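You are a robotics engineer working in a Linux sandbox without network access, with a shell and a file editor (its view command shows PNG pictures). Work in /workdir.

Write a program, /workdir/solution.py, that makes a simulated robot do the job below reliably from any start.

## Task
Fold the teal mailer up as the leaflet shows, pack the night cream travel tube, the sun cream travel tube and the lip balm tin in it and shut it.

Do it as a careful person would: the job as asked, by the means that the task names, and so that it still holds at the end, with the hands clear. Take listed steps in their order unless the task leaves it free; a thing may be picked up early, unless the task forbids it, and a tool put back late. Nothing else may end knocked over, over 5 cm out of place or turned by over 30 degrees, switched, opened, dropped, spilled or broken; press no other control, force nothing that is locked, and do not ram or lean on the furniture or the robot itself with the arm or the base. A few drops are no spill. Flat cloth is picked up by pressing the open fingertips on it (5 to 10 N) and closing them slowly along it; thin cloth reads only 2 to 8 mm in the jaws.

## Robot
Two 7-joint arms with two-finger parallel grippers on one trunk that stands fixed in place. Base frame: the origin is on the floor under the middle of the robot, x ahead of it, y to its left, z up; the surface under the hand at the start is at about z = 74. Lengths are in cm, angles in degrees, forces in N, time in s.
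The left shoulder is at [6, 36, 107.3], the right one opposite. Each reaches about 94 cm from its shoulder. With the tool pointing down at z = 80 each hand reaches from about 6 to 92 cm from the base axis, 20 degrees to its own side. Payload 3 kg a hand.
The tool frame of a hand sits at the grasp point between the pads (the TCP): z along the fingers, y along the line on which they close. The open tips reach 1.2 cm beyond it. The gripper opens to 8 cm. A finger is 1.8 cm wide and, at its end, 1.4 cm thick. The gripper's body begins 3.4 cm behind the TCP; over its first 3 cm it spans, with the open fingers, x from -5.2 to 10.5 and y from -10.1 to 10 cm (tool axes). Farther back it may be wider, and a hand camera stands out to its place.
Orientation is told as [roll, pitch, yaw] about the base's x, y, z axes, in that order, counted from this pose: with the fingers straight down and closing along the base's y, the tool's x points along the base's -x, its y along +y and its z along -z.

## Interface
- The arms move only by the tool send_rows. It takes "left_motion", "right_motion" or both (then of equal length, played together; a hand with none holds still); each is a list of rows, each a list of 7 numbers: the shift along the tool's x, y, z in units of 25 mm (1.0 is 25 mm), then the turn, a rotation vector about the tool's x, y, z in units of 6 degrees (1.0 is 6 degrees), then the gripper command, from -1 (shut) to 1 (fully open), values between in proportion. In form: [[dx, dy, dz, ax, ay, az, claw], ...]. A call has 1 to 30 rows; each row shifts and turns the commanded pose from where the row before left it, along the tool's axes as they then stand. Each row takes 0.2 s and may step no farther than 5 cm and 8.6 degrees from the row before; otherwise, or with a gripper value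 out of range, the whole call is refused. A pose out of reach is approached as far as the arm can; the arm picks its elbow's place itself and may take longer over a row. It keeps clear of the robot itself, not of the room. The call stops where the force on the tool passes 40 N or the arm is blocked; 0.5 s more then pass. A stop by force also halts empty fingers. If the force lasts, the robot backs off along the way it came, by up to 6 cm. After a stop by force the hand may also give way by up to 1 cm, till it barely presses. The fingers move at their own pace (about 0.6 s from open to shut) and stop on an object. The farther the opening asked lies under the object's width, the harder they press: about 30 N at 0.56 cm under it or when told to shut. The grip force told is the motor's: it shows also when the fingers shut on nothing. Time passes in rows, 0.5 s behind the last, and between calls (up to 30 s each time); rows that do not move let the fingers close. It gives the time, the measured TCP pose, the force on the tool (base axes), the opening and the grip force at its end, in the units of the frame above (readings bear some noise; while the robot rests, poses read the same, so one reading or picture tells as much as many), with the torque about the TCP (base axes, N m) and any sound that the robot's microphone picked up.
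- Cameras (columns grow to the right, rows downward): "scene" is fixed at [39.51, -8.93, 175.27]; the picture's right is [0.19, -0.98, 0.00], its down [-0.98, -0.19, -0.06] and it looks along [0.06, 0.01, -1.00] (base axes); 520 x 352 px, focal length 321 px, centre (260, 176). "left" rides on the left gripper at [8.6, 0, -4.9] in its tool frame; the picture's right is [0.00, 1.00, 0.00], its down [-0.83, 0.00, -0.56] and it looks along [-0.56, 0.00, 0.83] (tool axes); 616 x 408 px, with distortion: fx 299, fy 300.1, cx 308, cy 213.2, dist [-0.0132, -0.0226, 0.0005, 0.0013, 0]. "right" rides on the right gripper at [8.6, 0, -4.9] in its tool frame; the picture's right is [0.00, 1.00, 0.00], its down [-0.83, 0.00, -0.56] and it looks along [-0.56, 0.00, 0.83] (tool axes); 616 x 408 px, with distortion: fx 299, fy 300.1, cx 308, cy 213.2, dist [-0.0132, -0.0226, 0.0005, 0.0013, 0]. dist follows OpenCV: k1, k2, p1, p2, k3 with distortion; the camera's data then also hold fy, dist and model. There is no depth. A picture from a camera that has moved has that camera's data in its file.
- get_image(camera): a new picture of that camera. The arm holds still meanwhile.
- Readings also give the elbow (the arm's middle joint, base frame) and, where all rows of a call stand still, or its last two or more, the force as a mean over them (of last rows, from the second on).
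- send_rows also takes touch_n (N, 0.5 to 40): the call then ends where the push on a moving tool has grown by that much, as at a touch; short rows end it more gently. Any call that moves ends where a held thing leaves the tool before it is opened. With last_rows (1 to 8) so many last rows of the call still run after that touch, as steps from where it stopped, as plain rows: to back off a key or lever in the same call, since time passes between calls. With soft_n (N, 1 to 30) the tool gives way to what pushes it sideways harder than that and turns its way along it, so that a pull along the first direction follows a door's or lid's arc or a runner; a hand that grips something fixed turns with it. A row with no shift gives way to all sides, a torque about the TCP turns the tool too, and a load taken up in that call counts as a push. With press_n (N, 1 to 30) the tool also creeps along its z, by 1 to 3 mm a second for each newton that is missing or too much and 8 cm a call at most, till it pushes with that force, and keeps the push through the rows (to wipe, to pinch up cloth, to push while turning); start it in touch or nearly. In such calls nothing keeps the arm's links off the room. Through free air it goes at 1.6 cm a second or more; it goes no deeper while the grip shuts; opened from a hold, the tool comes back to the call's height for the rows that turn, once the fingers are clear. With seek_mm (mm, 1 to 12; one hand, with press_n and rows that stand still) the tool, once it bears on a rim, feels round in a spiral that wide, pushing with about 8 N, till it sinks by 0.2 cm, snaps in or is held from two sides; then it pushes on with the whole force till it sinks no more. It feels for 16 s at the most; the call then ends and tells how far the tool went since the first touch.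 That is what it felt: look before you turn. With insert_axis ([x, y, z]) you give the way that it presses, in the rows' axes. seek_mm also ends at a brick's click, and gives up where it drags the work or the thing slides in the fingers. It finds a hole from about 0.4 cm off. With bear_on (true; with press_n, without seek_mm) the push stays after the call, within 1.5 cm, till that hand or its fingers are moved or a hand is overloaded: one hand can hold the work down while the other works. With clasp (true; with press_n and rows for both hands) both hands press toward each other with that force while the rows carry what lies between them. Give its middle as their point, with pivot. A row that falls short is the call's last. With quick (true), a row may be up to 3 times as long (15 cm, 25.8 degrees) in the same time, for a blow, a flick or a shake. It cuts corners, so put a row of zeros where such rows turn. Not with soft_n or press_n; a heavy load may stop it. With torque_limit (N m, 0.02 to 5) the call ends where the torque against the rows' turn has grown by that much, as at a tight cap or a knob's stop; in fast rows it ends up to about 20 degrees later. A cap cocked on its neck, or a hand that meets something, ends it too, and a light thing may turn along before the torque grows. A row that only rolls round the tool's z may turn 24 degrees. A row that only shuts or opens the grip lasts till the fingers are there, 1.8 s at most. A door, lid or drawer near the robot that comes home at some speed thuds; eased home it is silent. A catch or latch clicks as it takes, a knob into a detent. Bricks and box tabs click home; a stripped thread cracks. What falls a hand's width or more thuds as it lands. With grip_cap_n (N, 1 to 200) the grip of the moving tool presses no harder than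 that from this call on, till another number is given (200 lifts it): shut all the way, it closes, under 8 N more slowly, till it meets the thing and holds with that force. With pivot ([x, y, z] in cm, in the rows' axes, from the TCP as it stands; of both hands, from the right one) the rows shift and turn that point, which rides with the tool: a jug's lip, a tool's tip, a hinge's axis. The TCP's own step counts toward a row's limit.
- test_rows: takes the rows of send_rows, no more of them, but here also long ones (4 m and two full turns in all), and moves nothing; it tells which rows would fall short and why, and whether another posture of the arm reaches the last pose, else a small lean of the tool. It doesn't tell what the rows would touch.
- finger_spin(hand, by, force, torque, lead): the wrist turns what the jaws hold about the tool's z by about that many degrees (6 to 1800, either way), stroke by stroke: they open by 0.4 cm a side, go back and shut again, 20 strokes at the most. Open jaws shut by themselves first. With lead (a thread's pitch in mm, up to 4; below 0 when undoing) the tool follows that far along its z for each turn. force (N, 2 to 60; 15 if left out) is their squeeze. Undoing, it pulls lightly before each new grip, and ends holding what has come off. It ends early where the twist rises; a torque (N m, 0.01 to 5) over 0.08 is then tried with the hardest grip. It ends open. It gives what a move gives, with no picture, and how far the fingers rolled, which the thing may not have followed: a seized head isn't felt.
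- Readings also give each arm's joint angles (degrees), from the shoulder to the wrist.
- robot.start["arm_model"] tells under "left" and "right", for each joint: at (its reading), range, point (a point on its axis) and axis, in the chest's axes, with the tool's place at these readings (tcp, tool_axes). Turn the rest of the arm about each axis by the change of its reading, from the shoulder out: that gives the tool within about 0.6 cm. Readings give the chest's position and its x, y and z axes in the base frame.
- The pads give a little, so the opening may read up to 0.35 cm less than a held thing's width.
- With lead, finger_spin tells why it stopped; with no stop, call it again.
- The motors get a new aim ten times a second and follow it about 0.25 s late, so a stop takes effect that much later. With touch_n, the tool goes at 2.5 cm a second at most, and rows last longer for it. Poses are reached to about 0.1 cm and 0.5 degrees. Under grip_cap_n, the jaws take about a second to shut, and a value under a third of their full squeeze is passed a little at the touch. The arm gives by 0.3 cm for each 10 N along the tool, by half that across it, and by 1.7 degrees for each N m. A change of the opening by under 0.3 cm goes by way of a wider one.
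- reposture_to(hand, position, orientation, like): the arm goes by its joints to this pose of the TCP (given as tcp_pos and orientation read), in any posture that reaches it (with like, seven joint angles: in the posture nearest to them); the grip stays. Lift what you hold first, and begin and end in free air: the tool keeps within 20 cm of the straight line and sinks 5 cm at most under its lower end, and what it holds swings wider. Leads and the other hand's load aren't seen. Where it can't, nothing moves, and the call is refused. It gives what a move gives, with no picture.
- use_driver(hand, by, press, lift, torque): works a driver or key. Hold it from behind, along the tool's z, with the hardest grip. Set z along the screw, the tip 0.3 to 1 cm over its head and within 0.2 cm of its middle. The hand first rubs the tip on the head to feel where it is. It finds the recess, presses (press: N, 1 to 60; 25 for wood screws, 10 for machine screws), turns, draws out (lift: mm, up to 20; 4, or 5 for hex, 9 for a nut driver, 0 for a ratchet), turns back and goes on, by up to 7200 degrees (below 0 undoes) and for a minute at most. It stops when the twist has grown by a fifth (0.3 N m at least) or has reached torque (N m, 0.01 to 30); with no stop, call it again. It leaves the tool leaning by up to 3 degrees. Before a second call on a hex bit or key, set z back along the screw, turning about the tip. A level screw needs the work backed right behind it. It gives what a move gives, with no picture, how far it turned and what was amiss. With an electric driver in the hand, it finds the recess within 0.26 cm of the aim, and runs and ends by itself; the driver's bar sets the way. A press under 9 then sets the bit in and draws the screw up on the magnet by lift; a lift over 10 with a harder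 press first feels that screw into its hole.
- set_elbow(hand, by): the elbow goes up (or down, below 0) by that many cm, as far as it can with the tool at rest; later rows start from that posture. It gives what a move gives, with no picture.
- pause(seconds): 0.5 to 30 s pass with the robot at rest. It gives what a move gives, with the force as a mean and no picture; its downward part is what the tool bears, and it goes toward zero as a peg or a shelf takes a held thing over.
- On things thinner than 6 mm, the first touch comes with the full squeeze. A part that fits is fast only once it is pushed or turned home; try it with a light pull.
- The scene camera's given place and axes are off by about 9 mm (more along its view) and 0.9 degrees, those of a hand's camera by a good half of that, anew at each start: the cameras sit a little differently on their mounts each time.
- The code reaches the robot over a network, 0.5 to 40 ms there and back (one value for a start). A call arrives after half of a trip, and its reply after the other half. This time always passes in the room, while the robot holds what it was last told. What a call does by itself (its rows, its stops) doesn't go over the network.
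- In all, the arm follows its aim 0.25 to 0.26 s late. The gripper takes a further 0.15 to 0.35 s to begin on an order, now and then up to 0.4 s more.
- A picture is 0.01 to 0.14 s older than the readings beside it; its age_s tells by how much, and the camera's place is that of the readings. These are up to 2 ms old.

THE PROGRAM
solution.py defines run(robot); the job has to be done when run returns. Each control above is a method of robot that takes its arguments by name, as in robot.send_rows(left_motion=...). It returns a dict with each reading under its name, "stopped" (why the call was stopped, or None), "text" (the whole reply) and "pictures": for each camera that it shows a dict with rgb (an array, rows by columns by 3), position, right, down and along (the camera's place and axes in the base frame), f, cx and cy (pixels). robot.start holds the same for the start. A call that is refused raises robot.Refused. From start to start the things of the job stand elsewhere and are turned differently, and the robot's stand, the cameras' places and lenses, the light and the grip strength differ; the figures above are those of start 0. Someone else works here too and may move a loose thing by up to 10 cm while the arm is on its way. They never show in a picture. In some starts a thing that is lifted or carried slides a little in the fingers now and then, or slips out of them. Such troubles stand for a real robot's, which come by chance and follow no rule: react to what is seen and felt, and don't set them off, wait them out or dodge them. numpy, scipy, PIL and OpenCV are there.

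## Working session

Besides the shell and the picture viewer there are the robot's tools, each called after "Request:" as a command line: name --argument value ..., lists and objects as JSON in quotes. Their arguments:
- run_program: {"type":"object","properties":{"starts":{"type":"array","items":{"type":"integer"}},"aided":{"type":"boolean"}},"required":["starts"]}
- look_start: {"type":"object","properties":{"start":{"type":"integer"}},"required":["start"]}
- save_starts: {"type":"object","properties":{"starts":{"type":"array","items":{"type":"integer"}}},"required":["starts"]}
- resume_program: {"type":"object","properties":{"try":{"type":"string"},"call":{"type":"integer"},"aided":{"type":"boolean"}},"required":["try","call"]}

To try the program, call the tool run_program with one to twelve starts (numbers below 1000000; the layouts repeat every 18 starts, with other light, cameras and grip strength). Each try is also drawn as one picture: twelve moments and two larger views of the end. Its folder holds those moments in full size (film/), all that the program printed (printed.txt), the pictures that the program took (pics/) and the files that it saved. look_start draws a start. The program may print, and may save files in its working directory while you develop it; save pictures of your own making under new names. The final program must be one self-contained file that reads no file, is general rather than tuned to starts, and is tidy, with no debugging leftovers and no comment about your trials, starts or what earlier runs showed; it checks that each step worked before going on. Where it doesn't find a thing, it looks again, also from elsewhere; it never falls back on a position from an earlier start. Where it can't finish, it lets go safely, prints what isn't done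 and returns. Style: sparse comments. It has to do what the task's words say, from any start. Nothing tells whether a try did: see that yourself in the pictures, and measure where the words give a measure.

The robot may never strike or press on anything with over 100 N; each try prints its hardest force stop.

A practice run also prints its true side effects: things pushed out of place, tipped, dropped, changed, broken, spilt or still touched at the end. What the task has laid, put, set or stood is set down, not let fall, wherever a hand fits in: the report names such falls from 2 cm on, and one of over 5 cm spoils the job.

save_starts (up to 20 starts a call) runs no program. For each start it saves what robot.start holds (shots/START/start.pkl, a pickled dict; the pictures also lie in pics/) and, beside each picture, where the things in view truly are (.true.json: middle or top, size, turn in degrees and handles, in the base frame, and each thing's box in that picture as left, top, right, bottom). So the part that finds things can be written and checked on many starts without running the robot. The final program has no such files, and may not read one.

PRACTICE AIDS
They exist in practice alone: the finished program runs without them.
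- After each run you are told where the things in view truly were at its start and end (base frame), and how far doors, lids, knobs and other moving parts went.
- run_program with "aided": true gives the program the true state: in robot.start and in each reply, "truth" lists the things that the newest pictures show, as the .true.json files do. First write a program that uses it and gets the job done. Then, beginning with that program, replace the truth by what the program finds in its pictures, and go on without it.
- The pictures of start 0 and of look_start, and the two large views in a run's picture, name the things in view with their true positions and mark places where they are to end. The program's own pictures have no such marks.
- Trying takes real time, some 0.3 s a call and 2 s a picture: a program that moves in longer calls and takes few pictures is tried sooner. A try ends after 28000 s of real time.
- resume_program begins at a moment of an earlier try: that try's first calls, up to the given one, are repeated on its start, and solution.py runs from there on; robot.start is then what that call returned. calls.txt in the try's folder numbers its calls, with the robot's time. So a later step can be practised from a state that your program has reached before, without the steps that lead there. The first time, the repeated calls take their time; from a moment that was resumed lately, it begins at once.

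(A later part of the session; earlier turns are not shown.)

```bash
cd /workdir && for s in 32 35 33; do echo "#### $s"; dev/L 066 $s 'braced|rolled|seat:|heard|touch|caught|lifted|raised' 230 | head -40; done
```

```text
#### 32
## 066_start32 472 921.9 s get_image
[198] caught l:[-5.1 -5.4 3.2] f[-0.5 -0.5 10.1] w0.28 r:[21.3 -2.9 1.7] f[0.6 -0.2 -0.7] w0.02 M[54.8, -0.1, 74.2],-89.0,0 F=89 B=61 lfe=75 rfe=79 lbe=84 ro=11 rt=6 ri=6
[199] lifted l:[-5.1 -5.3 3.2] f[-1.3 0. 7.7] w0.28 r:[8.7 -1.3 10.] f[1.5 -1.4 1.] w0.02 M[54.9, -0.2, 74.2],-89.0,0 F=89 lfe=75 rfe=90 lbe=84 rbe=91 ro=90 rt=12 ri=10
[214] touch l:[-8.1 6.5 5.6] f[0.6 -0.3 5.6] w6.78 M[54.9, -0.2, 74.1],-90.0,0 F=89 B=62 lfe=75 rfe=84 lbe=84 ro=39
[218] braced l:[-8.1 3.5 5.1] f[-2.4 2. 15.9] w6.75 M[54.9, -0.1, 74.1],-90.0,0 F=89 B=92 lfe=76 rfe=84 lbe=84 rbe=88
[223] raised l:[-8. 0. 6.] f[-1.5 1.6 15.9] w6.77 r:[10.5 -1.2 10.2] f[1.2 -0. -0.7] w0.00 M[54.8, -0.2, 74.3],-90.0,1 lfe=76 rfe=89 lbe=84 rbe=89 ro=85 rt=6 ri=6 rw=-2
[224] rolled l:[-7.9 0.1 6.] f[0.2 0.9 15.7] w6.77 r:[7.6 -1.3 1.7] f[-1.1 -0.1 2.1] w4.01 M[54.8, -0.2, 74.1],-90.0,0 F=89 lfe=77 rfe=89 lbe=85 rbe=90 ro=89 rt=72 ri=73
[227] seat:closed tip[8.96 -1.38 1.52] f[2.3 0.6 0.1] w0.91 g13.3 o90.0 t69.1 i110.9 x=8.69
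[228] seat:pinched tip[8.96 -1.38 1.53] f[0.2 1. -0.3] w0.87 g31.1 o90.0 t69.0 i111.1 x=8.70
[229] seat:held tip[8.96 -1.39 1.52] f[0.1 1.2 0.3] w0.92 g4.5 o90.0 t68.9 i111.1 x=8.70
[230] seat:pressed tip[8.96 -1.28 1.34] f[3.7 -5.6 12.5] w0.95 g3.8 o90.0 t68.9 i110.8 x=8.67
[232] seat:seated tip[8.91 -1.28 1.34] f[1.2 -6.5 18.] w1.36 g0.1 o89.7 t70.1 i106.3 x=8.35
[235] seat:closed tip[9.01 -1.43 1.82] f[-0.7 0.7 -0.3] w0.92 g10.9 o90.2 t66.3 i113.5 x=8.69
[236] seat:pinched tip[9.01 -1.44 1.81] f[-0.6 0.2 0.4] w0.91 g30.7 o90.2 t66.3 i113.6 x=8.70
[237] seat:held tip[9.02 -1.45 1.8] f[-3. 0.5 -0.2] w0.98 g3.5 o90.2 t66.3 i113.6 x=8.70
[238] seat:pressed tip[9.02 -1.32 1.34] f[1. -3.4 15.3] w0.98 g3.2 o90.0 t68.4 i111.6 x=8.70
[240] seat:seated tip[8.94 -1.27 1.33] f[1. -4.5 17.8] w1.35 g0.4 o89.7 t70.2 i106.2 x=8.35
[243] seat:closed tip[9.05 -1.38 1.89] f[-2.8 0.2 -0.1] w0.93 g11.6 o90.1 t66.3 i113.6 x=8.70
[244] seat:pinched tip[9.06 -1.36 1.87] f[-3.1 -0.6 0.7] w0.91 g30.8 o90.1 t66.3 i113.6 x=8.70
[245] seat:held tip[9.1 -1.4 1.92] f[-2.2 0.2 -0.5] w1.05 g0.9 o90.1 t66.3 i113.3 x=8.67
[246] seat:pressed tip[9.12 -1.3 1.33] f[1.4 -2.7 13.8] w1.04 g0.9 o90.0 t69.0 i110.6 x=8.66
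[248] seat:seated tip[9.04 -1.3 1.32] f[3. -6.9 17.7] w1.39 g0.2 o89.9 t69.5 i107.3 x=8.39
[251] seat:closed tip[9.08 -1.47 1.75] f[1.6 0.4 0.5] w0.92 g11.4 o90.2 t66.2 i113.7 x=8.70
[252] seat:pinched tip[9.09 -1.48 1.74] f[-0.1 1.6 -1.3] w0.90 g31.3 o90.2 t66.2 i113.7 x=8.70
[253] seat:held tip[9.08 -1.44 1.72] f[1.3 -2. 0.8] w0.96 g3.0 o90.2 t66.0 i113.8 x=8.69
[254] seat:pressed tip[9.12 -1.4 1.35] f[1.9 -2.5 12.8] w0.97 g3.9 o90.1 t68.1 i111.8 x=8.69
[256] seat:seated tip[9.03 -1.37 1.32] f[1. -7.2 16.1] w1.33 g0.2 o89.7 t70.2 i106.3 x=8.36
[259] seat:closed tip[9.05 -1.49 1.8] f[2.1 0.3 0.1] w0.91 g11.6 o90.2 t66.1 i113.8 x=8.70
[260] seat:pinched tip[9.06 -1.49 1.8] f[0.7 2. -0.2] w0.89 g31.2 o90.2 t66.2 i113.7 x=8.70
[261] seat:held tip[9.06 -1.52 1.8] f[1.8 0.2 -0.3] w0.95 g2.9 o90.2 t66.1 i113.8 x=8.70
[262] seat:pressed tip[9.07 -1.4 1.34] f[5.1 -4.1 13.6] w0.96 g3.4 o90.1 t68.2 i111.4 x=8.66
[264] seat:seated tip[9.01 -1.37 1.32] f[3.1 -6. 15.5] w1.36 g0.4 o89.9 t69.6 i107.1 x=8.38
[279] touch l:[-7.8 5.5 5.7] f[-0.4 -0.7 4.4] w6.75 M[54.9, -0.2, 74.1],-91.0,0 F=89 B=67 lfe=75 rfe=86 lbe=85 ri=68
[283] braced l:[-8.1 3.4 5.1] f[-1.3 0.4 15.3] w6.75 M[54.9, -0.2, 74.1],-91.0,0 F=89 B=89 lfe=73 rfe=86 lbe=79 ri=68
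[288] rolled l:[-8. -0. 6.] f[0.2 0.3 14.5] w6.77 r:[7.9 -1.5 1.9] f[0.2 -0.1 0.] w4.00 M[54.9, -0.2, 74.1],-91.0,0 F=88 lfe=73 rfe=89 lbe=80 rbe=89 ro=86 rt=53 ri=93
[291] seat:closed tip[9.12 -1.43 1.87] f[0.2 1.1 0.6] w0.92 g5.7 o90.4 t62.0 i117.7 x=8.70
[292] seat:pinched tip[9.12 -1.44 1.87] f[-1. 0.7 0.] w0.88 g30.9 o90.4 t62.0 i117.7 x=8.70
[293] seat:held tip[9.13 -1.44 1.87] f[0.1 -0.2 -0.8] w0.94 g5.1 o90.4 t62.0 i117.7 x=8.70
[294] seat:pressed tip[9.11 -1.35 1.28] f[1.7 -3.7 13.9] w0.96 g3.6 o89.8 t74.9 i105.1 x=8.67
 (296) heard: click, click
#### 35
## 066_start35 407 844.0 s get_image
[229] caught l:[-4.9 -5.4 3.] f[-0.4 -0.6 9.9] w0.25 r:[21.1 -3.2 1.3] f[1.5 -0.6 -0.6] w0.00 M[54.3, 0.2, 74.2],-89.0,0 F=89 B=61 lfe=74 rfe=81 lbe=87 ro=10 rt=6 ri=6
[230] lifted l:[-5. -5.5 3.] f[-0.9 -0.3 10.7] w0.25 r:[8.6 -1.5 10.] f[2. 0.3 -0.5] w0.00 M[54.2, 0.1, 74.2],-89.0,0 F=89 lfe=74 rfe=90 lbe=87 rbe=91 ro=90 rt=11 ri=10
[244] touch l:[-8.2 6.4 5.5] f[-0.3 0.6 6.] w6.78 M[54.2, 0.1, 74.1],-90.0,0 F=89 B=62 lfe=74 rfe=84 lbe=88 ro=36
[248] braced l:[-8.1 3.4 5.1] f[-5.3 1.9 16.6] w6.77 M[54.1, 0.1, 74.1],-90.0,0 F=89 B=92 lfe=73 rfe=84 lbe=88 rbe=88 lw=-3
[253] raised l:[-7.9 -0. 6.] f[-2.2 1.3 15.6] w6.80 r:[10.7 -1.6 10.4] f[0.6 -0. -0.2] w0.00 M[54.1, 0.0, 74.2],-90.0,0 lfe=74 rfe=89 lbe=88 rbe=89 ro=84 rt=6 ri=6 lw=-2 rw=-3
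[254] rolled l:[-7.9 0. 6.] f[-1.5 2.1 16.6] w6.78 r:[7.8 -1.6 2.] f[-2.1 -0.1 1.5] w4.01 M[54.1, 0.0, 74.1],-90.0,0 F=90 lfe=74 rfe=90 lbe=89 rbe=90 ro=89 rt=74 ri=72
[257] seat:closed tip[9.18 -1.63 1.86] f[1.8 0.5 0.4] w0.92 g7.9 o90.0 t69.1 i110.9 x=8.69
[258] seat:pinched tip[9.17 -1.65 1.86] f[3.6 0.1 1.] w0.91 g40.8 o90.0 t69.0 i111.0 x=8.70
[259] seat:held tip[9.16 -1.65 1.87] f[3.4 0.2 0.9] w0.91 g4.2 o90.0 t68.9 i111.1 x=8.70
[260] seat:pressed tip[9.12 -1.55 1.39] f[6.9 -4.8 12.8] w0.96 g4.7 o90.0 t68.2 i111.4 x=8.66
[262] seat:seated tip[9. -1.47 1.35] f[4.3 -2.9 17.5] w1.36 g1.0 o89.9 t69.3 i106.4 x=8.28
[265] seat:closed tip[9.1 -1.5 1.88] f[-0.5 0.8 0.1] w0.90 g8.0 o90.1 t66.5 i113.4 x=8.70
[266] seat:pinched tip[9.1 -1.51 1.87] f[0.4 -0.6 0.4] w0.88 g40.7 o90.2 t66.4 i113.6 x=8.71
[267] seat:held tip[9.12 -1.53 1.88] f[-0. -1.6 0.4] w0.95 g5.0 o90.2 t66.4 i113.5 x=8.70
[268] seat:pressed tip[9.13 -1.37 1.37] f[4.7 -5.4 15.4] w0.95 g5.7 o90.1 t67.9 i112.1 x=8.70
[270] seat:seated tip[9.06 -1.35 1.33] f[3.4 -5.1 16.6] w1.30 g0.1 o89.8 t69.8 i107.0 x=8.39
[273] seat:closed tip[9.1 -1.55 1.82] f[3.2 -0.7 -0.2] w0.91 g26.6 o90.2 t66.6 i113.4 x=8.71
[274] seat:pinched tip[9.1 -1.55 1.82] f[3. -0.2 -0.4] w0.91 g26.7 o90.2 t66.5 i113.4 x=8.70
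[275] seat:held tip[9.05 -1.55 1.8] f[-0.6 0.5 -0.1] w1.01 g1.1 o90.0 t66.1 i112.3 x=8.55
[276] seat:pressed tip[9.04 -1.45 1.36] f[2.1 -2.1 13.] w1.03 g3.3 o89.9 t69.4 i108.9 x=8.53
[278] seat:seated tip[8.95 -1.44 1.36] f[1.5 -6.1 17.6] w1.37 g0.1 o89.7 t70.4 i105.1 x=8.26
[281] seat:closed tip[9.13 -1.49 1.74] f[-1.2 1.5 1.1] w0.91 g24.5 o90.1 t66.7 i113.3 x=8.71
[282] seat:pinched tip[9.13 -1.5 1.74] f[0.5 0.9 -0.1] w0.91 g24.1 o90.1 t66.6 i113.3 x=8.70
[283] seat:held tip[9.13 -1.5 1.74] f[-0.2 1.3 0.4] w0.91 g24.2 o90.1 t66.6 i113.3 x=8.70
[284] seat:pressed tip[9.13 -1.5 1.72] f[3.2 -3.6 14.2] w0.91 g24.3 o90.2 t66.6 i113.3 x=8.70
[286] seat:seated tip[9.07 -1.38 1.34] f[2.5 -5.1 17.5] w1.42 g0.1 o89.7 t70.1 i106.4 x=8.36
[289] seat:closed tip[9.11 -1.47 1.8] f[1.8 1.8 -1.2] w0.91 g14.2 o90.2 t66.3 i113.5 x=8.69
[290] seat:pinched tip[9.11 -1.47 1.79] f[2.3 -0.9 0.3] w0.87 g41.5 o90.2 t66.3 i113.6 x=8.70
[291] seat:held tip[9.09 -1.48 1.82] f[1.8 1.8 -0.2] w0.93 g5.3 o90.2 t66.3 i113.6 x=8.70
[292] seat:pressed tip[9.08 -1.4 1.38] f[5.9 -2.5 12.7] w0.93 g4.7 o90.1 t67.7 i112.2 x=8.69
[294] seat:seated tip[9.02 -1.37 1.33] f[3.2 -7.8 17.9] w1.34 g0.1 o89.8 t70.1 i106.6 x=8.37
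[310] touch l:[-7.9 5.2 5.7] f[-0.3 -1.2 6.9] w6.74 M[54.2, -0.1, 74.1],-90.0,0 F=90 B=66 lfe=73 rfe=86 lbe=89 ro=50 ri=67
[314] braced l:[-8.1 3.2 5.2] f[-2.7 -2.9 16.6] w6.75 M[54.2, -0.1, 74.1],-91.0,0 F=90 B=87 lfe=73 rfe=86 lbe=85 ri=67
[319] rolled l:[-8. -0.2 6.1] f[-0.3 -4.4 14.6] w6.75 r:[8. -1.5 1.7] f[-1.4 -0.4 1.] w3.97 M[54.2, -0.1, 74.1],-91.0,0 F=89 lfe=74 rfe=89 lbe=85 rbe=89 ro=87 rt=56 ri=95
[322] seat:closed tip[9.1 -1.51 1.49] f[-0.9 1.3 -0.1] w0.94 g7.6 o90.2 t64.7 i115.1 x=8.70
[323] seat:pinched tip[9.1 -1.51 1.5] f[-0.2 1.8 0.3] w0.88 g41.1 o90.2 t64.7 i115.2 x=8.70
[324] seat:held tip[9.09 -1.52 1.51] f[-1.2 0.1 -0.1] w0.92 g4.2 o90.2 t64.7 i115.1 x=8.70
[325] seat:pressed tip[9.1 -1.48 1.32] f[1.8 -5.1 14.4] w0.96 g5.2 o89.8 t74.8 i105.4 x=8.69
 (327) heard: click, click
#### 33
## 066_start33 385 747.3 s get_image
[169] caught l:[-5. -5.6 3.1] f[-1.3 -0.2 12.3] w0.31 r:[21.2 -3. 1.3] f[2.2 -1.7 -0.3] w0.01 M[54.0, 0.1, 74.1],-88.0,0 F=89 B=61 lfe=75 rfe=78 lbe=86 ro=10 rt=6 ri=5
[170] lifted l:[-5. -5.6 3.1] f[-1.3 0.8 10.7] w0.31 r:[8.9 -1.5 9.9] f[1.4 -0.7 0.7] w0.01 M[54.0, 0.1, 74.1],-89.0,0 F=89 lfe=75 rfe=90 lbe=86 rbe=91 ro=90 rt=10 ri=9
[185] touch l:[-8.3 6.6 5.5] f[-0.8 0.3 5.9] w6.79 M[53.9, 0.1, 74.1],-90.0,0 F=89 B=60 lfe=75 rfe=85 lbe=86 ro=39
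[190] braced l:[-8.1 3.5 5.1] f[-1.3 2.5 15.2] w6.77 M[53.9, 0.1, 74.1],-90.0,0 F=89 B=92 lfe=74 rfe=84 lbe=90 rbe=88 lw=-2
[195] raised l:[-8. 0.1 6.] f[-1.7 1. 18.] w6.78 r:[10.7 -1.5 10.2] f[0.2 0.8 -0.9] w0.00 M[53.9, 0.1, 74.2],-90.0,0 lfe=74 rfe=89 lbe=90 rbe=89 ro=84 rt=6 ri=6 rw=-2
[196] rolled l:[-7.9 0.1 6.] f[0.4 2.9 14.9] w6.78 r:[7.8 -1.4 1.9] f[-0.8 -0.6 1.9] w4.01 M[53.9, 0.1, 74.1],-90.0,0 F=90 lfe=75 rfe=90 lbe=90 rbe=90 ro=90 rt=71 ri=74
[199] seat:closed tip[9.13 -1.47 1.8] f[-0.3 -1.4 -0.1] w0.93 g11.1 o90.0 t69.2 i110.8 x=8.69
[200] seat:pinched tip[9.13 -1.48 1.81] f[-1.3 0.2 0.3] w0.92 g29.9 o90.0 t69.0 i111.1 x=8.70
[201] seat:held tip[9.13 -1.49 1.81] f[0.3 -0.2 -0.4] w0.94 g3.7 o90.0 t68.8 i111.2 x=8.70
[202] seat:pressed tip[9.12 -1.39 1.39] f[2.2 -1.8 12.9] w0.94 g4.2 o90.1 t68.0 i111.9 x=8.69
[204] seat:seated tip[9.07 -1.42 1.34] f[0.6 -6.6 18.5] w1.33 g0.3 o89.7 t69.8 i106.7 x=8.36
[207] seat:closed tip[9.14 -1.53 1.79] f[2.1 2.2 0.3] w0.88 g9.7 o90.2 t66.3 i113.6 x=8.70
[208] seat:pinched tip[9.15 -1.55 1.79] f[-0.5 1. -0.8] w0.88 g30.1 o90.2 t66.2 i113.7 x=8.70
[209] seat:held tip[9.13 -1.5 1.83] f[2.5 0.1 0.3] w0.93 g2.7 o90.2 t66.1 i113.7 x=8.69
[210] seat:pressed tip[9.12 -1.41 1.39] f[4.3 -1.8 13.1] w0.95 g3.1 o90.1 t67.5 i112.1 x=8.66
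[212] seat:seated tip[9.06 -1.41 1.37] f[1.6 -7.3 17.8] w1.35 g0.7 o89.8 t69.6 i106.9 x=8.36
[215] seat:closed tip[9.13 -1.56 1.73] f[1. -1.4 -0.7] w0.95 g9.0 o90.2 t66.2 i113.7 x=8.70
[216] seat:pinched tip[9.13 -1.54 1.73] f[3. -1.3 0.4] w0.89 g30.0 o90.2 t66.0 i113.9 x=8.70
[217] seat:held tip[9.12 -1.57 1.75] f[2.4 -1.8 -0.8] w0.90 g12.0 o90.2 t66.4 i113.5 x=8.70
[218] seat:pressed tip[8.99 -1.47 1.35] f[2.7 -4.1 15.] w1.23 g13.4 o89.6 t69.8 i105.9 x=8.28
[220] seat:seated tip[8.97 -1.41 1.36] f[1.6 -5.3 18.] w1.29 g0.1 o89.7 t70.1 i105.5 x=8.27
[223] seat:closed tip[9.13 -1.47 1.78] f[1. -0.3 0.5] w0.91 g10.5 o90.2 t64.5 i115.3 x=8.70
[224] seat:pinched tip[9.12 -1.49 1.76] f[2.6 -0.6 -0.3] w0.90 g30.2 o90.2 t64.6 i115.2 x=8.70
[225] seat:held tip[9.11 -1.49 1.81] f[0.8 -0.1 0.3] w0.93 g3.6 o90.2 t64.4 i115.4 x=8.70
 (226) heard: click, click
[226] seat:pressed tip[9.06 -1.41 1.25] f[2.6 -2.8 13.1] w1.02 g3.1 o89.9 t80.2 i99.3 x=8.61
[228] seat:seated tip[8.93 -1.38 1.16] f[1. -4.1 18.1] w1.37 g0.0 o90.5 t87.9 i92.6 x=8.70
[244] caught l:[-21. -3.1 1.4] f[-1.8 -0.8 -0.7] w0.00 r:[5.2 -5.6 3.2] f[1.6 -2.1 10.1] w0.28 M[54.3, 0.1, 74.1],-90.0,0 F=89 B=90 lfe=73 rfe=90 rbe=90 lo=10 lt=6 li=5 ro=90 rt=86 ri=93
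[245] lifted l:[-8.6 -1.5 10.] f[-0.3 -0.5 1.3] w0.00 r:[5.2 -5.5 3.2] f[0.9 1.8 8.4] w0.31 M[54.4, 0.0, 74.1],-90.0,0 F=88 lfe=90 rfe=90 rbe=90 lo=90 lt=14 li=6 ro=90 rt=86 ri=93
[246] rolled l:[-7.6 -1.5 1.9] f[1.1 0.2 1.3] w4.01 r:[5.2 -5.5 3.2] f[1.4 0.4 10.3] w0.31 M[54.4, 0.0, 74.1],-90.0,0 F=88 lfe=90 rfe=90 lbe=90 rbe=90 lo=90 lt=99 li=45 ro=90 rt=86 ri=93
[249] seat:closed tip[-8.7 -1.46 1.99] f[5.7 -2.6 6.2] w1.85 g9.2 o88.8 t83.2 i83.1 x=7.36
[250] seat:pinched tip[-8.94 -1.41 1.99] f[1.1 -2. 6.9] w0.94 g30.0 o89.8 t75.6 i104.7 x=8.70
 (251) heard: click, click
[251] seat:held tip[-8.95 -1.4 1.93] f[0.2 -1.1 5.] w0.93 g4.7 o89.6 t80.5 i99.9 x=8.70
[252] seat:pressed tip[-8.96 -1.36 1.23] f[-0.9 -1.9 13.4] w0.92 g4.3 o89.6 t81.8 i98.6 x=8.70
[254] seat:seated tip[-8.83 -1.35 1.13] f[-1.9 -7.5 17.7] w1.33 g0.0 o90.5 t89.2 i90.1 x=8.58
```

```bash
cd /workdir && cat src/30_vision.py src/35_things.py src/40_slide.py
```

```text
class View:
    """A hand camera's picture; fix is the error of that camera's mount (turn, shift, focal scale)."""

    def __init__(self, hand, picture, width, fix):
        self.hand, self.fix, self.data = hand, fix, picture
        self.rgb = cv2.GaussianBlur(np.asarray(picture['rgb'], np.float32), (0, 0), .7)
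        self.size = self.rgb.shape[1::-1]
        self.axes = np.column_stack([picture[k] for k in ('right', 'down', 'along')])
        self.free = np.zeros(self.rgb.shape[:2], np.uint8)
        self.free[4:-4, 4:-4] = 1
        for s in (1, -1):
            finger = [(x, s * (width / 2 + y), z) for x in (-1.5, 1.5) for y, z in ((-.5, 1.7), (2, 1.7), (3.4, -1.5), (3.4, -3), (-.5, -3))]
            self.paint(self.free, cv2.convexHull(np.float32(self.lens((np.array(finger) - CAMERA_AT) @ CAMERA_AXES))), 0)
        r, g, b = self.rgb.transpose(2, 0, 1)
        self.teal = ((g - r > .1 * (g + r) + 2) & (b - r > .04 * (b + r))).astype(np.uint8)
        self.solid = filled(self.teal)
        self.gap = distance(1 - self.solid) - distance(self.solid) + self.solid - .5

    @staticmethod
    def paint(image, outline, value):
        cv2.fillPoly(image, [np.int32(np.clip(outline, -2000, 2000).reshape(-1, 2) * 16)], value, shift=4)

    def pose(self):
        return self.data['position'] + self.axes @ self.fix[3:6], self.axes @ from_rotvec(self.fix[:3])

    def lens(self, q):
        d = self.data
        x, y = (np.clip(q[..., i] / np.maximum(q[..., 2], 1e-3), -1.4, 1.4) for i in (0, 1))
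        k1, k2, p1, p2, k3 = d.get('dist', np.zeros(5))
        rr = np.minimum(x * x + y * y, 2)
        k = (1 + rr * (k1 + rr * (k2 + rr * k3))) * (1 + self.fix[6] / 100)
        return np.stack([d['cx'] + d['f'] * (x * k + 2 * p1 * x * y + p2 * (rr + 2 * x * x)),
                         d['cy'] + d.get('fy', d['f']) * (y * k + 2 * p2 * x * y + p1 * (rr + 2 * y * y))], -1) - .5

    def project(self, points):
        at, axes = self.pose()
        return self.lens((points - at) @ axes)

    @staticmethod
    def sample(image, pixels):
        return map_coordinates(image, [pixels[..., 1], pixels[..., 0]], np.float32, order=1)

    def cast(self, pixels, z):
        """Where the rays through these pixels meet the height z."""
        d, (at, axes), k = self.data, self.pose(), 1 + self.fix[6] / 100
        K = np.array([[d['f'] * k, 0, d['cx']], [0, d.get('fy', d['f']) * k, d['cy']], [0, 0, 1]])
        flat = cv2.undistortPoints(np.float64(pixels).reshape(-1, 1, 2) + .5, K, np.float64(d.get('dist', np.zeros(5))))[:, 0]
        rays = np.column_stack([flat, np.ones(len(flat))]) @ axes.T
        return at + rays * ((z - at[2]) / np.minimum(rays[:, 2], -.05))[:, None]


def distance(mask):
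    return cv2.distanceTransform(np.uint8(mask), cv2.DIST_L2, cv2.DIST_MASK_PRECISE)


def disc(size):
    return cv2.getStructuringElement(cv2.MORPH_ELLIPSE, (size, size))


def filled(mask):
    mask = cv2.morphologyEx(mask, cv2.MORPH_CLOSE, disc(5))
    return cv2.drawContours(mask, cv2.findContours(mask, cv2.RETR_EXTERNAL, cv2.CHAIN_APPROX_SIMPLE)[0], -1, 1, -1)


def along_outline(outline, step=.6):
    corners = np.array(outline + outline[:1], float)
    return np.vstack([a + (b - a) * (np.arange(n)[:, None] + .5) / n
                      for a, b in zip(corners, corners[1:]) for n in [int(norm(b - a) / step) + 1]])


def inside_outline(outline, step=2.2):
    corners = np.float32(outline)
    spans = [np.arange(a + ((b - a) % step) / 2, b, step) for a, b in zip(corners.min(0), corners.max(0))]
    return np.array([(x, y) for x in spans[0] for y in spans[1] if cv2.pointPolygonTest(corners, (float(x), float(y)), False) >= 0]).reshape(-1, 2)


CORNERS = {name: np.array(panel[3], float) for name, panel in PANELS.items()}
BORDERS = {name: along_outline(panel[3]) for name, panel in PANELS.items()}
FACES = {name: inside_outline(panel[3]) for name, panel in PANELS.items()}
CONTENTS = np.array(list(product((-7.5, 7.5), (-5.5, 5.5), (.3, 2.5))))


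def spots(box, which, eye=None):
    """Points of the panels in the base frame; with eye, on the faces that are turned to it."""
    out = []
    for name, (R, t) in folded(box.angles).items():
        R, t = box.R @ R, box.world(t)
        z = .15 if eye is None else .3 * (R[:, 2] @ (eye - t) > 0)
        out.append(which[name] @ R[:, :2].T + z * R[:, 2] + t)
    return out


def drawn(view, box):
    panels = spots(box, CORNERS, view.pose()[0])
    pixels, image = view.project(np.vstack(panels)), np.zeros_like(view.free)
    for outline in np.split(pixels, np.cumsum([len(p) for p in panels])[:-1]):
        view.paint(image, outline, 1)
    return filled(image)


def mismatch(views, box, scale=None):
    """The share of the mailer's outline area on which pictures and model disagree; what lies in it may have any colour."""
    wrong = area = 0
    for view in views:
        model = drawn(view, box)
        near = cv2.dilate(model, np.ones((61, 61))) if scale is None else np.ones_like(model)
        if box.angle(('top', -1)) > 60:
            view.paint(near, cv2.convexHull(np.float32(view.project(box.world(CONTENTS)))), 0)
        wrong += np.minimum(abs(view.gap[((model ^ view.solid) & view.free & near) > 0]) / 3, 1).sum()
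        area += (model & view.free).sum()
    return wrong / (scale or max(area, 1))


def search(views, box, reach, turns, step):
    """The place within reach where most of the model falls on teal."""
    grid = np.arange(-reach, reach + .01, step)
    shifts = np.array([(x, y, 0) for x in grid for y in grid])
    best = (-np.inf, box)
    for turn in turns:
        turned = box.turned(box.origin, turn)
        points, score = np.vstack(spots(turned, FACES))[None] + shifts[:, None], 0
        for view in views:
            pixels = np.clip(view.project(points), 0, np.subtract(view.size, 1)).astype(int)
            score = score + np.where(view.free, view.solid, .6)[pixels[..., 1], pixels[..., 0]].mean(1)
        score = score - 2e-4 * np.linalg.norm(shifts, axis=1) - 2e-5 * abs(turn)
        best = max(best, (score.max(), turned.moved(shifts[score.argmax()])), key=lambda b: b[0])
    return best[1]


def scan(views, box, names):
    """Tries each crease through its whole range."""
    for name in names:
        now = box.angles.get(name, 0)
        tries = [box.bent({name: a}) for a in [now, *range(-15, 125, 15)]]
        box = min(tries, key=lambda b: mismatch(views, b, 1) + .6 * abs(b.angles[name] - now))
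    return box


def refine(views, box, names=(), fixes=(), widths=(8, 5, 3, 2, 1.2, .8, .8, .8), height=0):
    """Lays the model's outline on the pictures'; fixes are camera errors to be found along with it."""
    start = np.r_[box.origin, box.yaw, [box.angles.get(n, 0) for n in names], np.ravel(fixes)]
    prior = np.r_[start[:4 + len(names)], np.zeros(7 * len(fixes))]
    spread = np.r_[20, 20, max(height, 1e-3), 30, [8] * len(names), [.6, .6, .6, .6, .6, .6, .3] * len(fixes)]

    def made(p):
        for fix, new in zip(fixes, p[4 + len(names):].reshape(-1, 7)):
            fix[:] = new
        return Frame(p[:3], p[3], {**box.angles, **dict(zip(names, p[4:]))})

    def pixels(b):
        return [v.project(np.vstack(spots(b, BORDERS, v.pose()[0]))) for v in views]

    p = start
    for width in widths:
        b = made(p)
        used = [(v.sample(distance(drawn(v, b)), uv) < 1.7) & (v.sample(v.free, uv) > .99) for v, uv in zip(views, pixels(b))]

        def misses(q):
            return np.concatenate([v.sample(v.gap, uv[u]) for v, uv, u in zip(views, pixels(made(q)), used)])

        r = misses(p)
        steps = np.minimum(spread / 8, np.r_[.1, .1, .1, .3, np.ones(len(p) - 4)])
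        J = np.column_stack([(misses(p + d) - r) / d.sum() for d in np.diag(steps)])
        w = .3 / (1 + (r / width) ** 2) ** 2
        p = p - np.linalg.solve(J.T @ (w[:, None] * J) + np.diag(spread ** -2.), J.T @ (w * r) + (p - prior) / spread ** 2)
    box = made(p)
    box.fit = float(np.mean(abs(r) < 1.5)) if len(r) > 40 else 0
    return box


def locate(views, box, names=()):
    """The mailer's place and the angles of the named creases, starting from where it is thought to be."""
    found = refine(views, box, names)
    if found.fit < .85 or mismatch(views, found) > .01:
        coarse = search(views, search(views, box, 13.5, range(-48, 49, 8), 1.5), 1.5, range(-6, 7, 3), .5)
        for start in (found, refine(views, coarse, widths=(5, 3, 2, 1.2))):
            other = refine(views, scan(views, start, names), names)
            found = min(found, other, key=lambda b: mismatch(views, b, 1))
    found.misfit = mismatch(views, found)
    return found


def best_fit(views, guesses, names):
    """The best of the guesses once refined; where none fits well, the best of a wider search."""
    found = min((refine(views, guess, names) for guess in guesses), key=lambda box: mismatch(views, box, 1))
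    if found.fit < .8 or mismatch(views, found) > .012:
        found = min(found, locate(views, found, names), key=lambda box: mismatch(views, box, 1))
    found.misfit = mismatch(views, found)
    return found


class Table:
    """The near edge of the table top and the room on it, told by the colour around the blank."""
    STEP, CORNER = .25, vec(15, -80)

    def __init__(self, views, box, items):
        self.z = box.origin[2]
        cells = np.stack(np.meshgrid(np.arange(380), np.arange(640), indexing='ij'), -1) * self.STEP + self.CORNER
        points, bare, seen = np.dstack([cells, np.full(cells.shape[:2], self.z)]), 0, 0
        for view in views:
            off = distance(1 - drawn(view, box))
            ring = (off > 8) & (off < 45) & (view.free > 0)
            if ring.sum() > 2000:
                tint = np.log(cv2.GaussianBlur(view.rgb, (0, 0), 1) + 8)
                tint -= np.median(tint[ring], 0)
                alike = np.linalg.norm(tint - tint.mean(2, keepdims=True), axis=2) < .05
                pixels = view.project(points)
                shown = view.sample(view.free, pixels) > .5
                bare, seen = bare + shown * view.sample(np.uint8(alike), pixels), seen + shown
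        parts = cv2.connectedComponentsWithStats(cv2.morphologyEx(np.uint8(bare > .45 * seen), cv2.MORPH_OPEN, disc(7)))
        top = np.isin(parts[1], 1 + np.flatnonzero(parts[2][1:, cv2.CC_STAT_AREA] * self.STEP ** 2 > 150))
        loose = np.zeros(top.shape, np.uint8)
        for outline in spots(box, CORNERS):
            View.paint(loose, self.cell(outline)[:, ::-1], 1)
        loose = cv2.dilate(loose, disc(7))
        for item in items:
            cv2.circle(loose, np.int32(self.cell(item.origin)[::-1]), int(8 / self.STEP), 1, -1)
        first = top.argmax(0)
        use = np.flatnonzero((first > 3) & (abs(cells[0, :, 1]) < 45))
        use = use[(loose[first[use] - 3, use] == 0) & (seen[first[use] - 3, use] > 0)]
        if len(use) < 60:
            raise Trouble('the table edge was not found')
        slope, x = siegelslopes(cells[first[use], use, 0] - self.STEP / 2, cells[0, use, 1])
        self.edge = Frame((x, 0, self.z), -np.degrees(np.arctan(slope)))
        before = self.edge.local(points)[..., 0] < 1
        clear = cv2.morphologyEx(top | loose | before, cv2.MORPH_CLOSE, disc(15))
        self.clear, self.support = distance(clear) * self.STEP, distance(clear & ~before) * self.STEP

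    def cell(self, p):
        return (np.asarray(p)[..., :2] - self.CORNER) / self.STEP

    def room(self, points, standing=False):
        """The distance to the nearest fixed thing or table end; with standing, also to the near edge."""
        cells = self.cell(points).reshape(-1, 2)
        return map_coordinates(self.support if standing else self.clear, cells.T, order=1)


def ring(radius, centre, u, v):
    return [centre + radius * (u * cos(a) + v * sin(a)) for a in range(0, 360, 20)]


def golden(r, g, b):
    return r - b > .27 * (r + b) + 3


def violet(r, g, b):
    return b - g > .1 * (b + g) + 3


# The coloured part of each item, lying with its cap towards x; the colour test; the width in the jaws.
TUBE = np.array(ring(1.25, vec(2.9, 0, 1.27), Y, Z)[:10] + [(-5, -1.9, .1), (-5, 1.9, .1)])
TIN = np.array(ring(2.2, .1 * Z, X, Y) + ring(2.2, 1.75 * Z, X, Y))
ITEMS = {'lip balm tin': (TIN, golden, 4.3), 'sun cream tube': (TUBE, golden, 2.9), 'night cream tube': (TUBE, violet, 2.9)}
AREAS = {'lip balm tin': 15, 'sun cream tube': 22, 'night cream tube': 22}


def coloured(view, name):
    r, g, b = view.rgb.transpose(2, 0, 1)
    return filled(cv2.morphologyEx(np.uint8(ITEMS[name][1](r, g, b) & (r > g) & (view.free > 0)), cv2.MORPH_OPEN, disc(3)))


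def shape(points):
    """The convex outline of points seen from above, its middle and the heading of its long axis."""
    outline = cv2.convexHull(np.float32(points[:, :2]))
    m = cv2.moments(outline)
    return outline, vec(m['m10'], m['m01'], 0) / max(m['m00'], 1e-6), heading((m['mu20'] - m['mu02'], 2 * m['mu11'])) / 2


def sightings(view, name, floor):
    """The places at which coloured patches could be this item, with their likeness."""
    model, eye, z = ITEMS[name][0], view.pose()[0], floor + 1
    inside = cv2.erode(view.free, disc(5))
    for contour in cv2.findContours(coloured(view, name), cv2.RETR_EXTERNAL, cv2.CHAIN_APPROX_NONE)[0]:
        pixels = contour[:, 0]
        if cv2.contourArea(contour) < 120 or not inside[pixels[:, 1], pixels[:, 0]].all():
            continue
        seen, middle, axis = shape(view.cast(pixels, z))
        options = []
        for yaw in (axis, axis + 180) if model is TUBE else (0,):
            item = Frame(middle + floor * Z, yaw)
            for _ in range(4):
                rays = item.world(model) - eye
                outline, centre, long = shape(eye + rays * ((z - eye[2]) / rays[:, 2])[:, None])
                item = item.moved(middle - centre).turned(middle, wrap(2 * (axis - long)) / 2 if model is TUBE else 0)
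            both = cv2.intersectConvexConvex(seen, outline)[0]
            item.likeness = both / (cv2.contourArea(seen) + cv2.contourArea(outline) - both)
            item.range = norm(item.origin - eye) ** 2 / (eye[2] - floor)
            options.append((view.sample(view.rgb[..., 2], view.project(item.world([(4.2, 0, 1.6), (4.6, 0, 1.6)]))).mean(), item))
        yield max(options, key=lambda option: option[0])[1]


def find_item(views, name, floor):
    found = [item for view in views for item in sightings(view, name, floor) if item.likeness > .7]
    return max(found, key=lambda item: item.likeness - item.range / 300, default=None)


# Places on the right half of the flat blank where a finger can push: x, y, outward heading.
RIM = [(7, -11.1, -90), (14.2, -8.4, 0), (18.3, -5.17, -87), (20.8, 0, 0), (18.3, 5.17, 87), (14.2, 8.4, 0),
       (12.75, 17.8, 0), (10.9, 20.5, 69), (7.7, 24.4, 0), (4.5, 27, 90)]
RIM += [(-x, y, 180 - a) for x, y, a in RIM]
MIDDLE = vec(0, 5.5, 0)


def centred(middle, yaw):
    return Frame(middle - rot(Z, yaw) @ MIDDLE, yaw)


def between(a, b, t):
    return centred((1 - t) * a.world(MIDDLE) + t * b.world(MIDDLE), a.yaw + t * wrap(b.yaw - a.yaw))


def pusher(h, frames, place, table):
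    """The heading of the camera for this hand at a rim place; None where it has no room or reach."""
    x, y, a = place
    tips = np.array([f.world(vec(x, y, 0) + 1.4 * level(a)) for f in frames])
    reach = np.linalg.norm(tips[:, :2] - (6, 36 * SIDE[h]), axis=1)
    if table.room(tips).min() < 1.8 or reach.min() < 28 or reach.max() > 78:
        return None
    camera = a if abs(wrap(frames[1].yaw + a - 90 * SIDE[h])) < 100 else a + 180
    corners = vec(x, y, 0) + 1.4 * level(a) + np.array([(10, 0, 0), (3, 10, 0), (3, -10, 0), (-3, 10, 0), (-3, -10, 0)]) @ rot(Z, camera).T
    return camera if min(table.room(f.world(corners)).min() for f in frames) > .3 else None


def push_places(box, goal, table):
    """The two rim places from which the blank is best pushed to goal, with their cost."""
    frames = [between(box, goal, t) for t in (0, .5, 1)]
    rooms = [table.room(np.vstack(spots(between(box, goal, t), CORNERS))).min() for t in np.linspace(0, 1, 7)]
    best = (np.inf, None)
    if min(rooms) < min(rooms[0] - .1, 2):
        return best
    shift, spin, radius = goal.world(MIDDLE) - box.world(MIDDLE), np.radians(wrap(goal.yaw - box.yaw)), 13.5
    loads = [unit(np.r_[(shift @ f.R)[:2], radius * spin]) for f in frames]
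    usable = [[(*place, camera) for place in RIM if (camera := pusher(h, frames, place, table)) is not None] for h in SIDE]
    for left, right in product(*usable):
        ends = np.array([f.world([[*left[:2], 0], [*right[:2], 0]]) for f in frames])
        span = norm(ends[0, 0] - ends[0, 1])
        slant = max(abs(wrap(heading(a - b) - 90)) for a, b in ends)
        if span < 22 or slant > 75:
            continue
        for cone in (3, 10, 17, 24, 31):
            pushes = [(vec(x, y, 0) - MIDDLE, -level(a + c)) for x, y, a, _ in (left, right) for c in (-cone, cone)]
            A = np.array([[f[0], f[1], np.cross(p, f)[2] / radius] for p, f in pushes]).T
            fits = [nnls(A, w) for w in loads]
            if max(r for _, r in fits) < .02:
                cost = cone + max(slant - 50, 0) + 8 * max(x.sum() for x, _ in fits) + 30 * (span < 26)
                best = min(best, (cost, {'left': left, 'right': right}), key=lambda b: b[0])
                break
    return best


def plan_push(box, goal, table):
    """The next stroke: the blank is turned where there is most room, then brought to goal."""
    turn, now, end = wrap(goal.yaw - box.yaw), box.world(MIDDLE), goal.world(MIDDLE)
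    aside = end + max(49 - end[0], 0) * X
    plans = []
    for most in (60, 45, 30, 15, 0):
        part = np.clip(turn, -most, most)
        for to in (end if abs(turn - part) < 4 else aside, vec(aside[0], *now[1:]), now):
            if abs(part) > 3 or norm(to - now) > (3 if to is not end else .2):
                cost, places = push_places(box, centred(to, box.yaw + part), table)
                plans.append((cost + .6 * abs(turn - part) + 15 * (to is not end) + norm(to - end), centred(to, box.yaw + part), places))
    cost, to, places = min(plans, key=lambda plan: plan[0], default=(0, None, None))
    if places is None:
        raise Trouble('there is no room to push the blank')
    return to, places


def push_blank(H, box, goal, places):
    """Two fingertips, just clear of the table, push the flat blank by its rim."""
    def poses(t, off, z):
        f = between(box, goal, t)
        return {h: f.put(vec(x, y, z[h]) + (off + .88) * level(a), lean(level(camera)), 0) for h, (x, y, a, camera) in places.items()}

    hover = {h: .4 for h in SIDE}
    high, low = poses(0, 1, {h: 9 for h in SIDE}), poses(0, 1, hover)
    H.move({h: [high[h], *eased(*low[h])] for h in SIDE})
    n = int(np.ceil(max(norm(poses(1, 0, hover)[h][0] - poses(0, 0, hover)[h][0]) for h in SIDE) / 3))
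    for i, (t, off) in enumerate([(0, 1), (0, 1), (0, 0)] + [(i / n, 0) for i in range(1, n + 1)]):
        heights = {h: box.local(H.point(h))[2] for h in SIDE}
        if any(heights[h] > .22 and H.force(h)[2] > 2.5 for h in SIDE):
            log('   riding at', t, heights)  #DBG
            break
        for h in SIDE:
            hover[h] -= (.9 if i == 0 else .4) * (heights[h] - .115 - .02 * max(H.force(h)[2] - 1, 0))
        if not H.move({h: [p] for h, p in poses(t, off, hover).items()}, step=.55 if off == 0 else .08, may_stop=True):
            break
    H.away({h: 9 * Z for h in SIDE})
```

```bash
cd /workdir && for r in 065 066; do for d in runs/${r}_start*; do echo "## $d"; grep -E 'touch l|braced|heard|seat:pressed' $d/log.txt | sed -E 's/ w[0-9.]+ M\[[^]]*\],[^ ]*//; s/ lfe.*//' | awk '/seat:pressed/{printf " t%s", substr($(NF-2),2); next} /heard/{printf " CLICK"; next} {printf "\n%s",$0}'; echo; done; done | cut -c1-200
```

```text
## runs/065_start20

[165] touch l:[-8.1  6.4  5.5] f[-0.8  0.7  6.3] F=90 B=61
[169] braced l:[-8.2  3.4  5.1] f[-1.9 -0.2 17.2] F=90 B=92
[195] touch l:[-8.2  5.4  5.6] f[-0.8 -0.1  5. ] F=90 B=66
[199] braced l:[-8.1  3.3  5.1] f[-2.8 -4.  17.1] F=90 B=88 CLICK t81.2 t11.8 t11.8 t11.8 t11.8 t11.8
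## runs/065_start22

[199] touch l:[-8.1  6.4  5.6] f[0.3 0.4 5.9] F=90 B=61
[204] braced l:[-8.2  3.5  5.1] f[-3.6  1.7 15.3] F=90 B=92
[230] touch l:[-8.   5.4  5.4] f[-0.4  0.1  6.1] F=89 B=68
[234] braced l:[-8.1  3.4  5.1] f[-2.2  0.  16.2] F=89 B=89 CLICK t82.1 t11.5 t11.5 t11.5 t11.5 t11.5 t11.8 t11.8 t11.8 t11.8 t11.8 t14.1 t14.1 t14.1 t14.1 t14.1
## runs/065_start24

[196] touch l:[-8.   6.3  5.6] f[0.  0.3 5.7] F=89 B=62
[201] braced l:[-8.2  3.4  5.1] f[ 0.2  3.1 15. ] F=89 B=92
[228] touch l:[-8.2  5.4  5.6] f[-1.2 -0.6  7. ] F=89 B=66
[232] braced l:[-8.   3.3  5.1] f[-1.8 -1.5 18. ] F=89 B=87
[258] touch l:[-8.1  5.2  5.4] f[ 0.  -0.1  4.6] F=90 B=68
[262] braced l:[-8.1  3.4  5.1] f[-2.8 -2.5 16.9] F=90 B=87 CLICK t82.9
## runs/065_start26

## runs/065_start27

[176] touch l:[-8.1  6.5  5.6] f[0.4 0.2 4.2] F=89 B=61
[180] braced l:[-8.1  3.5  5.2] f[-2.2  2.  13.9] F=89 B=92
[206] touch l:[-7.9  5.4  5.4] f[-1.2  0.1  5.4] F=90 B=66
[210] braced l:[-8.1  3.4  5.1] f[-1.6 -1.9 15.5] F=90 B=89 CLICK t81.0 t8.0 t8.0 t8.0 t8.0 t8.0
## runs/065_start28

[179] touch l:[-8.1  6.4  5.6] f[0.2 0.4 4.9] F=89 B=62
[183] braced l:[-8.2  3.5  5.1] f[-3.   0.9 15.8] F=89 B=92 CLICK t80.4 CLICK t82.5
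## runs/065_start29

[206] touch l:[-8.1  6.4  5.6] f[0.2 0.3 6.3] F=90 B=61
[211] braced l:[-8.1  3.5  5.1] f[-0.9  2.  14.4] F=90 B=92
[237] touch l:[-8.   5.5  5.5] f[-0.5  0.5  5.4] F=89 B=68
[241] braced l:[-8.1  3.4  5.1] f[-0.8  0.9 18.4] F=89 B=91 CLICK t82.6
## runs/065_start30

[168] touch l:[-8.1  6.4  5.6] f[-0.4 -0.3  6.4] F=90 B=62
[173] braced l:[-8.2  3.4  5.1] f[-1.6  0.3 16.9] F=90 B=92 CLICK t82.0 CLICK t82.7
## runs/066_start20

[179] touch l:[-8.3  6.4  5.7] f[1.3 0.6 6.5] F=90 B=60
[184] braced l:[-8.1  3.4  5.1] f[-1.2  0.9 16.5] F=90 B=92 CLICK t82.4 t3.8 t3.8 t3.8 t3.9 t3.9
## runs/066_start22

[192] touch l:[-8.   6.4  5.6] f[0.2 0.4 6.9] F=89 B=61
[197] braced l:[-8.1  3.3  5.1] f[-3.3  0.6 15.3] F=89 B=92 CLICK t82.1 CLICK t82.9
## runs/066_start23

[249] touch l:[-8.   6.6  5.6] f[-1.3  1.2  6.2] F=89 B=61
[254] braced l:[-8.1  3.4  5.1] f[-1.7  1.6 13.8] F=89 B=92 CLICK t80.3 CLICK t82.6
## runs/066_start25

[217] touch l:[-8.   6.3  5.6] f[-0.8  0.4  4.2] F=90 B=61
[222] braced l:[-8.1  3.4  5.1] f[-0.9 -0.2 15.1] F=90 B=92 t75.9 CLICK t82.3 CLICK t85.8
## runs/066_start26

[203] touch l:[-8.   6.3  5.6] f[-0.6  1.1  5. ] F=89 B=61
[208] braced l:[-8.1  3.4  5.2] f[-2.6  2.1 16.5] F=89 B=91 CLICK t83.2 CLICK t83.6
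## runs/066_start31

[215] touch l:[-8.1  6.5  5.4] f[-1.   0.8  6.1] F=90 B=60
[220] braced l:[-8.1  3.5  5.1] f[-1.6  0.5 14.3] F=90 B=92 t79.1 CLICK CLICK t83.4
## runs/066_start32

[214] touch l:[-8.1  6.5  5.6] f[ 0.6 -0.3  5.6] F=89 B=62
[218] braced l:[-8.1  3.5  5.1] f[-2.4  2.  15.9] F=89 B=92 t68.9 t68.4 t69.0 t68.1 t68.2
[279] touch l:[-7.8  5.5  5.7] f[-0.4 -0.7  4.4] F=89 B=67
[283] braced l:[-8.1  3.4  5.1] f[-1.3  0.4 15.3] F=89 B=89 t74.9 CLICK CLICK t82.4
## runs/066_start33

[185] touch l:[-8.3  6.6  5.5] f[-0.8  0.3  5.9] F=89 B=60
[190] braced l:[-8.1  3.5  5.1] f[-1.3  2.5 15.2] F=89 B=92 t68.0 t67.5 t69.8 CLICK t80.2 CLICK t81.8
## runs/066_start34

[208] touch l:[-7.9  6.2  5.9] f[0.3 0.4 0.1] F=90 B=62
[213] braced l:[-8.2  3.4  5.1] f[-3.8 -0.5 16.9] F=90 B=89 CLICK t82.3 CLICK t82.2
## runs/066_start35

[244] touch l:[-8.2  6.4  5.5] f[-0.3  0.6  6. ] F=89 B=62
[248] braced l:[-8.1  3.4  5.1] f[-5.3  1.9 16.6] F=89 B=92 t68.2 t67.9 t69.4 t66.6 t67.7
[310] touch l:[-7.9  5.2  5.7] f[-0.3 -1.2  6.9] F=90 B=66
[314] braced l:[-8.1  3.2  5.2] f[-2.7 -2.9 16.6] F=90 B=87 t74.8 CLICK
```

```bash
cd /workdir && for s in 25 31 32 35; do echo "#### $s"; dev/L 066 $s 'seat:pressed|seat:seated|heard' 130 | tail -8; grep -E 'wall top|inner wall' runs/066_start$s/printed.txt | head; done; ls runs/066_start32; cat dev/clear.py | head -50
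```

```text
#### 25
[234] seat:pressed tip[9.06 -1.36 1.28] f[2.6 -2.7 12.9] w1.75 g3.1 o89.0 t75.9 i94.4 x=7.75
[236] seat:seated tip[9.01 -1.3 1.32] f[3.6 -5.1 16.6] w1.60 g9.0 o89.7 t73.1 i98.3 x=7.86
 (242) heard: click, click
[242] seat:pressed tip[9.07 -1.46 1.2] f[4.4 -3.1 13.7] w0.96 g2.8 o90.4 t82.3 i97.5 x=8.64
[244] seat:seated tip[8.94 -1.41 1.14] f[-0.4 -5. 17.4] w1.35 g0.1 o90.4 t88.2 i92.3 x=8.70
 (268) heard: click, click
[269] seat:pressed tip[-9.04 -1.48 1.19] f[-2.5 -4. 14.7] w0.95 g2.8 o89.6 t85.8 i94.5 x=8.68
[271] seat:seated tip[-8.89 -1.45 1.15] f[-1.8 -5.4 18.8] w1.37 g0.0 o90.5 t89.4 i89.9 x=8.58
#### 31
## 066_start31 441 837.7 s get_image
[232] seat:pressed tip[9.21 -1.5 1.25] f[3.4 -1. 12.7] w0.97 g4.5 o89.9 t79.1 i100.6 x=8.63
 (234) heard: click, click
[234] seat:seated tip[9.06 -1.39 1.12] f[1. -5.4 17.6] w1.33 g0.1 o90.5 t88.7 i91.8 x=8.70
 (258) heard: click, click
[259] seat:pressed tip[-9.08 -1.38 1.19] f[-0.3 -3.3 13.9] w0.96 g4.3 o89.6 t83.4 i97.0 x=8.69
[261] seat:seated tip[-8.98 -1.33 1.11] f[-2.7 -6.5 19.5] w1.35 g0.0 o90.5 t89.5 i89.8 x=8.58
#### 32
[262] seat:pressed tip[9.07 -1.4 1.34] f[5.1 -4.1 13.6] w0.96 g3.4 o90.1 t68.2 i111.4 x=8.66
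[264] seat:seated tip[9.01 -1.37 1.32] f[3.1 -6. 15.5] w1.36 g0.4 o89.9 t69.6 i107.1 x=8.38
[294] seat:pressed tip[9.11 -1.35 1.28] f[1.7 -3.7 13.9] w0.96 g3.6 o89.8 t74.9 i105.1 x=8.67
 (296) heard: click, click
[296] seat:seated tip[8.95 -1.28 1.17] f[0.6 -3.8 17.4] w1.36 g0.1 o90.5 t84.9 i95.5 x=8.69
 (320) heard: click, click
[320] seat:pressed tip[-9.02 -1.42 1.19] f[1.6 -3.7 13.] w0.93 g3.1 o89.6 t82.4 i98.0 x=8.69
[322] seat:seated tip[-8.88 -1.48 1.11] f[-1. -7. 18.3] w1.35 g0.0 o90.4 t89.2 i90.1 x=8.58
#### 35
[278] seat:seated tip[8.95 -1.44 1.36] f[1.5 -6.1 17.6] w1.37 g0.1 o89.7 t70.4 i105.1 x=8.26
[284] seat:pressed tip[9.13 -1.5 1.72] f[3.2 -3.6 14.2] w0.91 g24.3 o90.2 t66.6 i113.3 x=8.70
[286] seat:seated tip[9.07 -1.38 1.34] f[2.5 -5.1 17.5] w1.42 g0.1 o89.7 t70.1 i106.4 x=8.36
[292] seat:pressed tip[9.08 -1.4 1.38] f[5.9 -2.5 12.7] w0.93 g4.7 o90.1 t67.7 i112.2 x=8.69
[294] seat:seated tip[9.02 -1.37 1.33] f[3.2 -7.8 17.9] w1.34 g0.1 o89.8 t70.1 i106.6 x=8.37
[325] seat:pressed tip[9.1 -1.48 1.32] f[1.8 -5.1 14.4] w0.96 g5.2 o89.8 t74.8 i105.4 x=8.69
 (327) heard: click, click
[327] seat:seated tip[8.95 -1.46 1.16] f[1. -7.5 18.1] w1.35 g0.0 o90.5 t87.3 i93.2 x=8.70
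calls.txt
film
film.png
log.txt
pics
printed.txt
solution.py
state.pkl
import glob
for f in sorted(glob.glob('/workdir/src/*.py')): exec(open(f).read())
np.set_printoptions(precision=1, suppress=True, linewidth=200)
def _box(x0,x1,y0,y1,z0,z1,d=.3):
    g=np.stack(np.meshgrid(*[np.linspace(a,b,int(abs(b-a)/d)+2) for a,b in((x0,x1),(y0,y1),(z0,z1))]),-1).reshape(-1,3)
    return g[np.isclose(g,[x0,y0,z0]).any(1)|np.isclose(g,[x1,y1,z1]).any(1)]
def hand_parts(w):
    P={'body':_box(-3.2,3.2,-10.2,10.2,-10,-3.4),'blk':_box(-5.2,-3.2,-1.75,1.75,-9,-4.3),'cam':_box(7,10.5,-2,2,-8,-3.9),'wrist':_box(-4.5,4.5,-4.5,4.5,-20,-10,.6)}
    for s in(1,-1):
        f=_box(-.9,.9,0,1,-3.4,1.23,.15); f[:,1]=s*(w/2+f[:,1]*np.interp(f[:,2],[-3.4,-.8,1.23],[2.6,1.5,1.4])); P['f%+d'%s]=f
    return P
def clear(pose,angles,limit=1.2):
    p,R,w=pose; out=[]; pl=folded(angles)
    for hn,pts in hand_parts(w).items():
        W=pts@R.T+p
        if W[:,2].min()<limit: out.append((W[:,2].min(),hn,'table'))
        for n,(Rr,t) in pl.items():
            q=(W-t)@Rr; poly=np.array(PANELS[n][3],np.float32); m=(abs(q[:,2]-.15)<limit+.15)&(q[:,:2]>poly.min(0)-limit).all(1)&(q[:,:2]<poly.max(0)+limit).all(1)
            if not m.any(): continue
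            q=q[m]; d=np.array([cv2.pointPolygonTest(poly,(float(a),float(b)),True) for a,b in q[:,:2]])
            e=np.hypot(np.maximum(-d,0),np.maximum(abs(q[:,2]-.15)-.15,0)); ins=(d>0)&(e<.08)
            v=-d[ins].max() if ins.any() else e.min()
            if v<limit: out.append((v,hn,n))
    return ' '.join(f"{h}/{n if isinstance(n,str) else n[0]+'%+d'%n[1]}:{v:.1f}" for v,h,n in sorted(out,key=lambda o:o[0]))
BOX=Frame([0,0,0],0)
```

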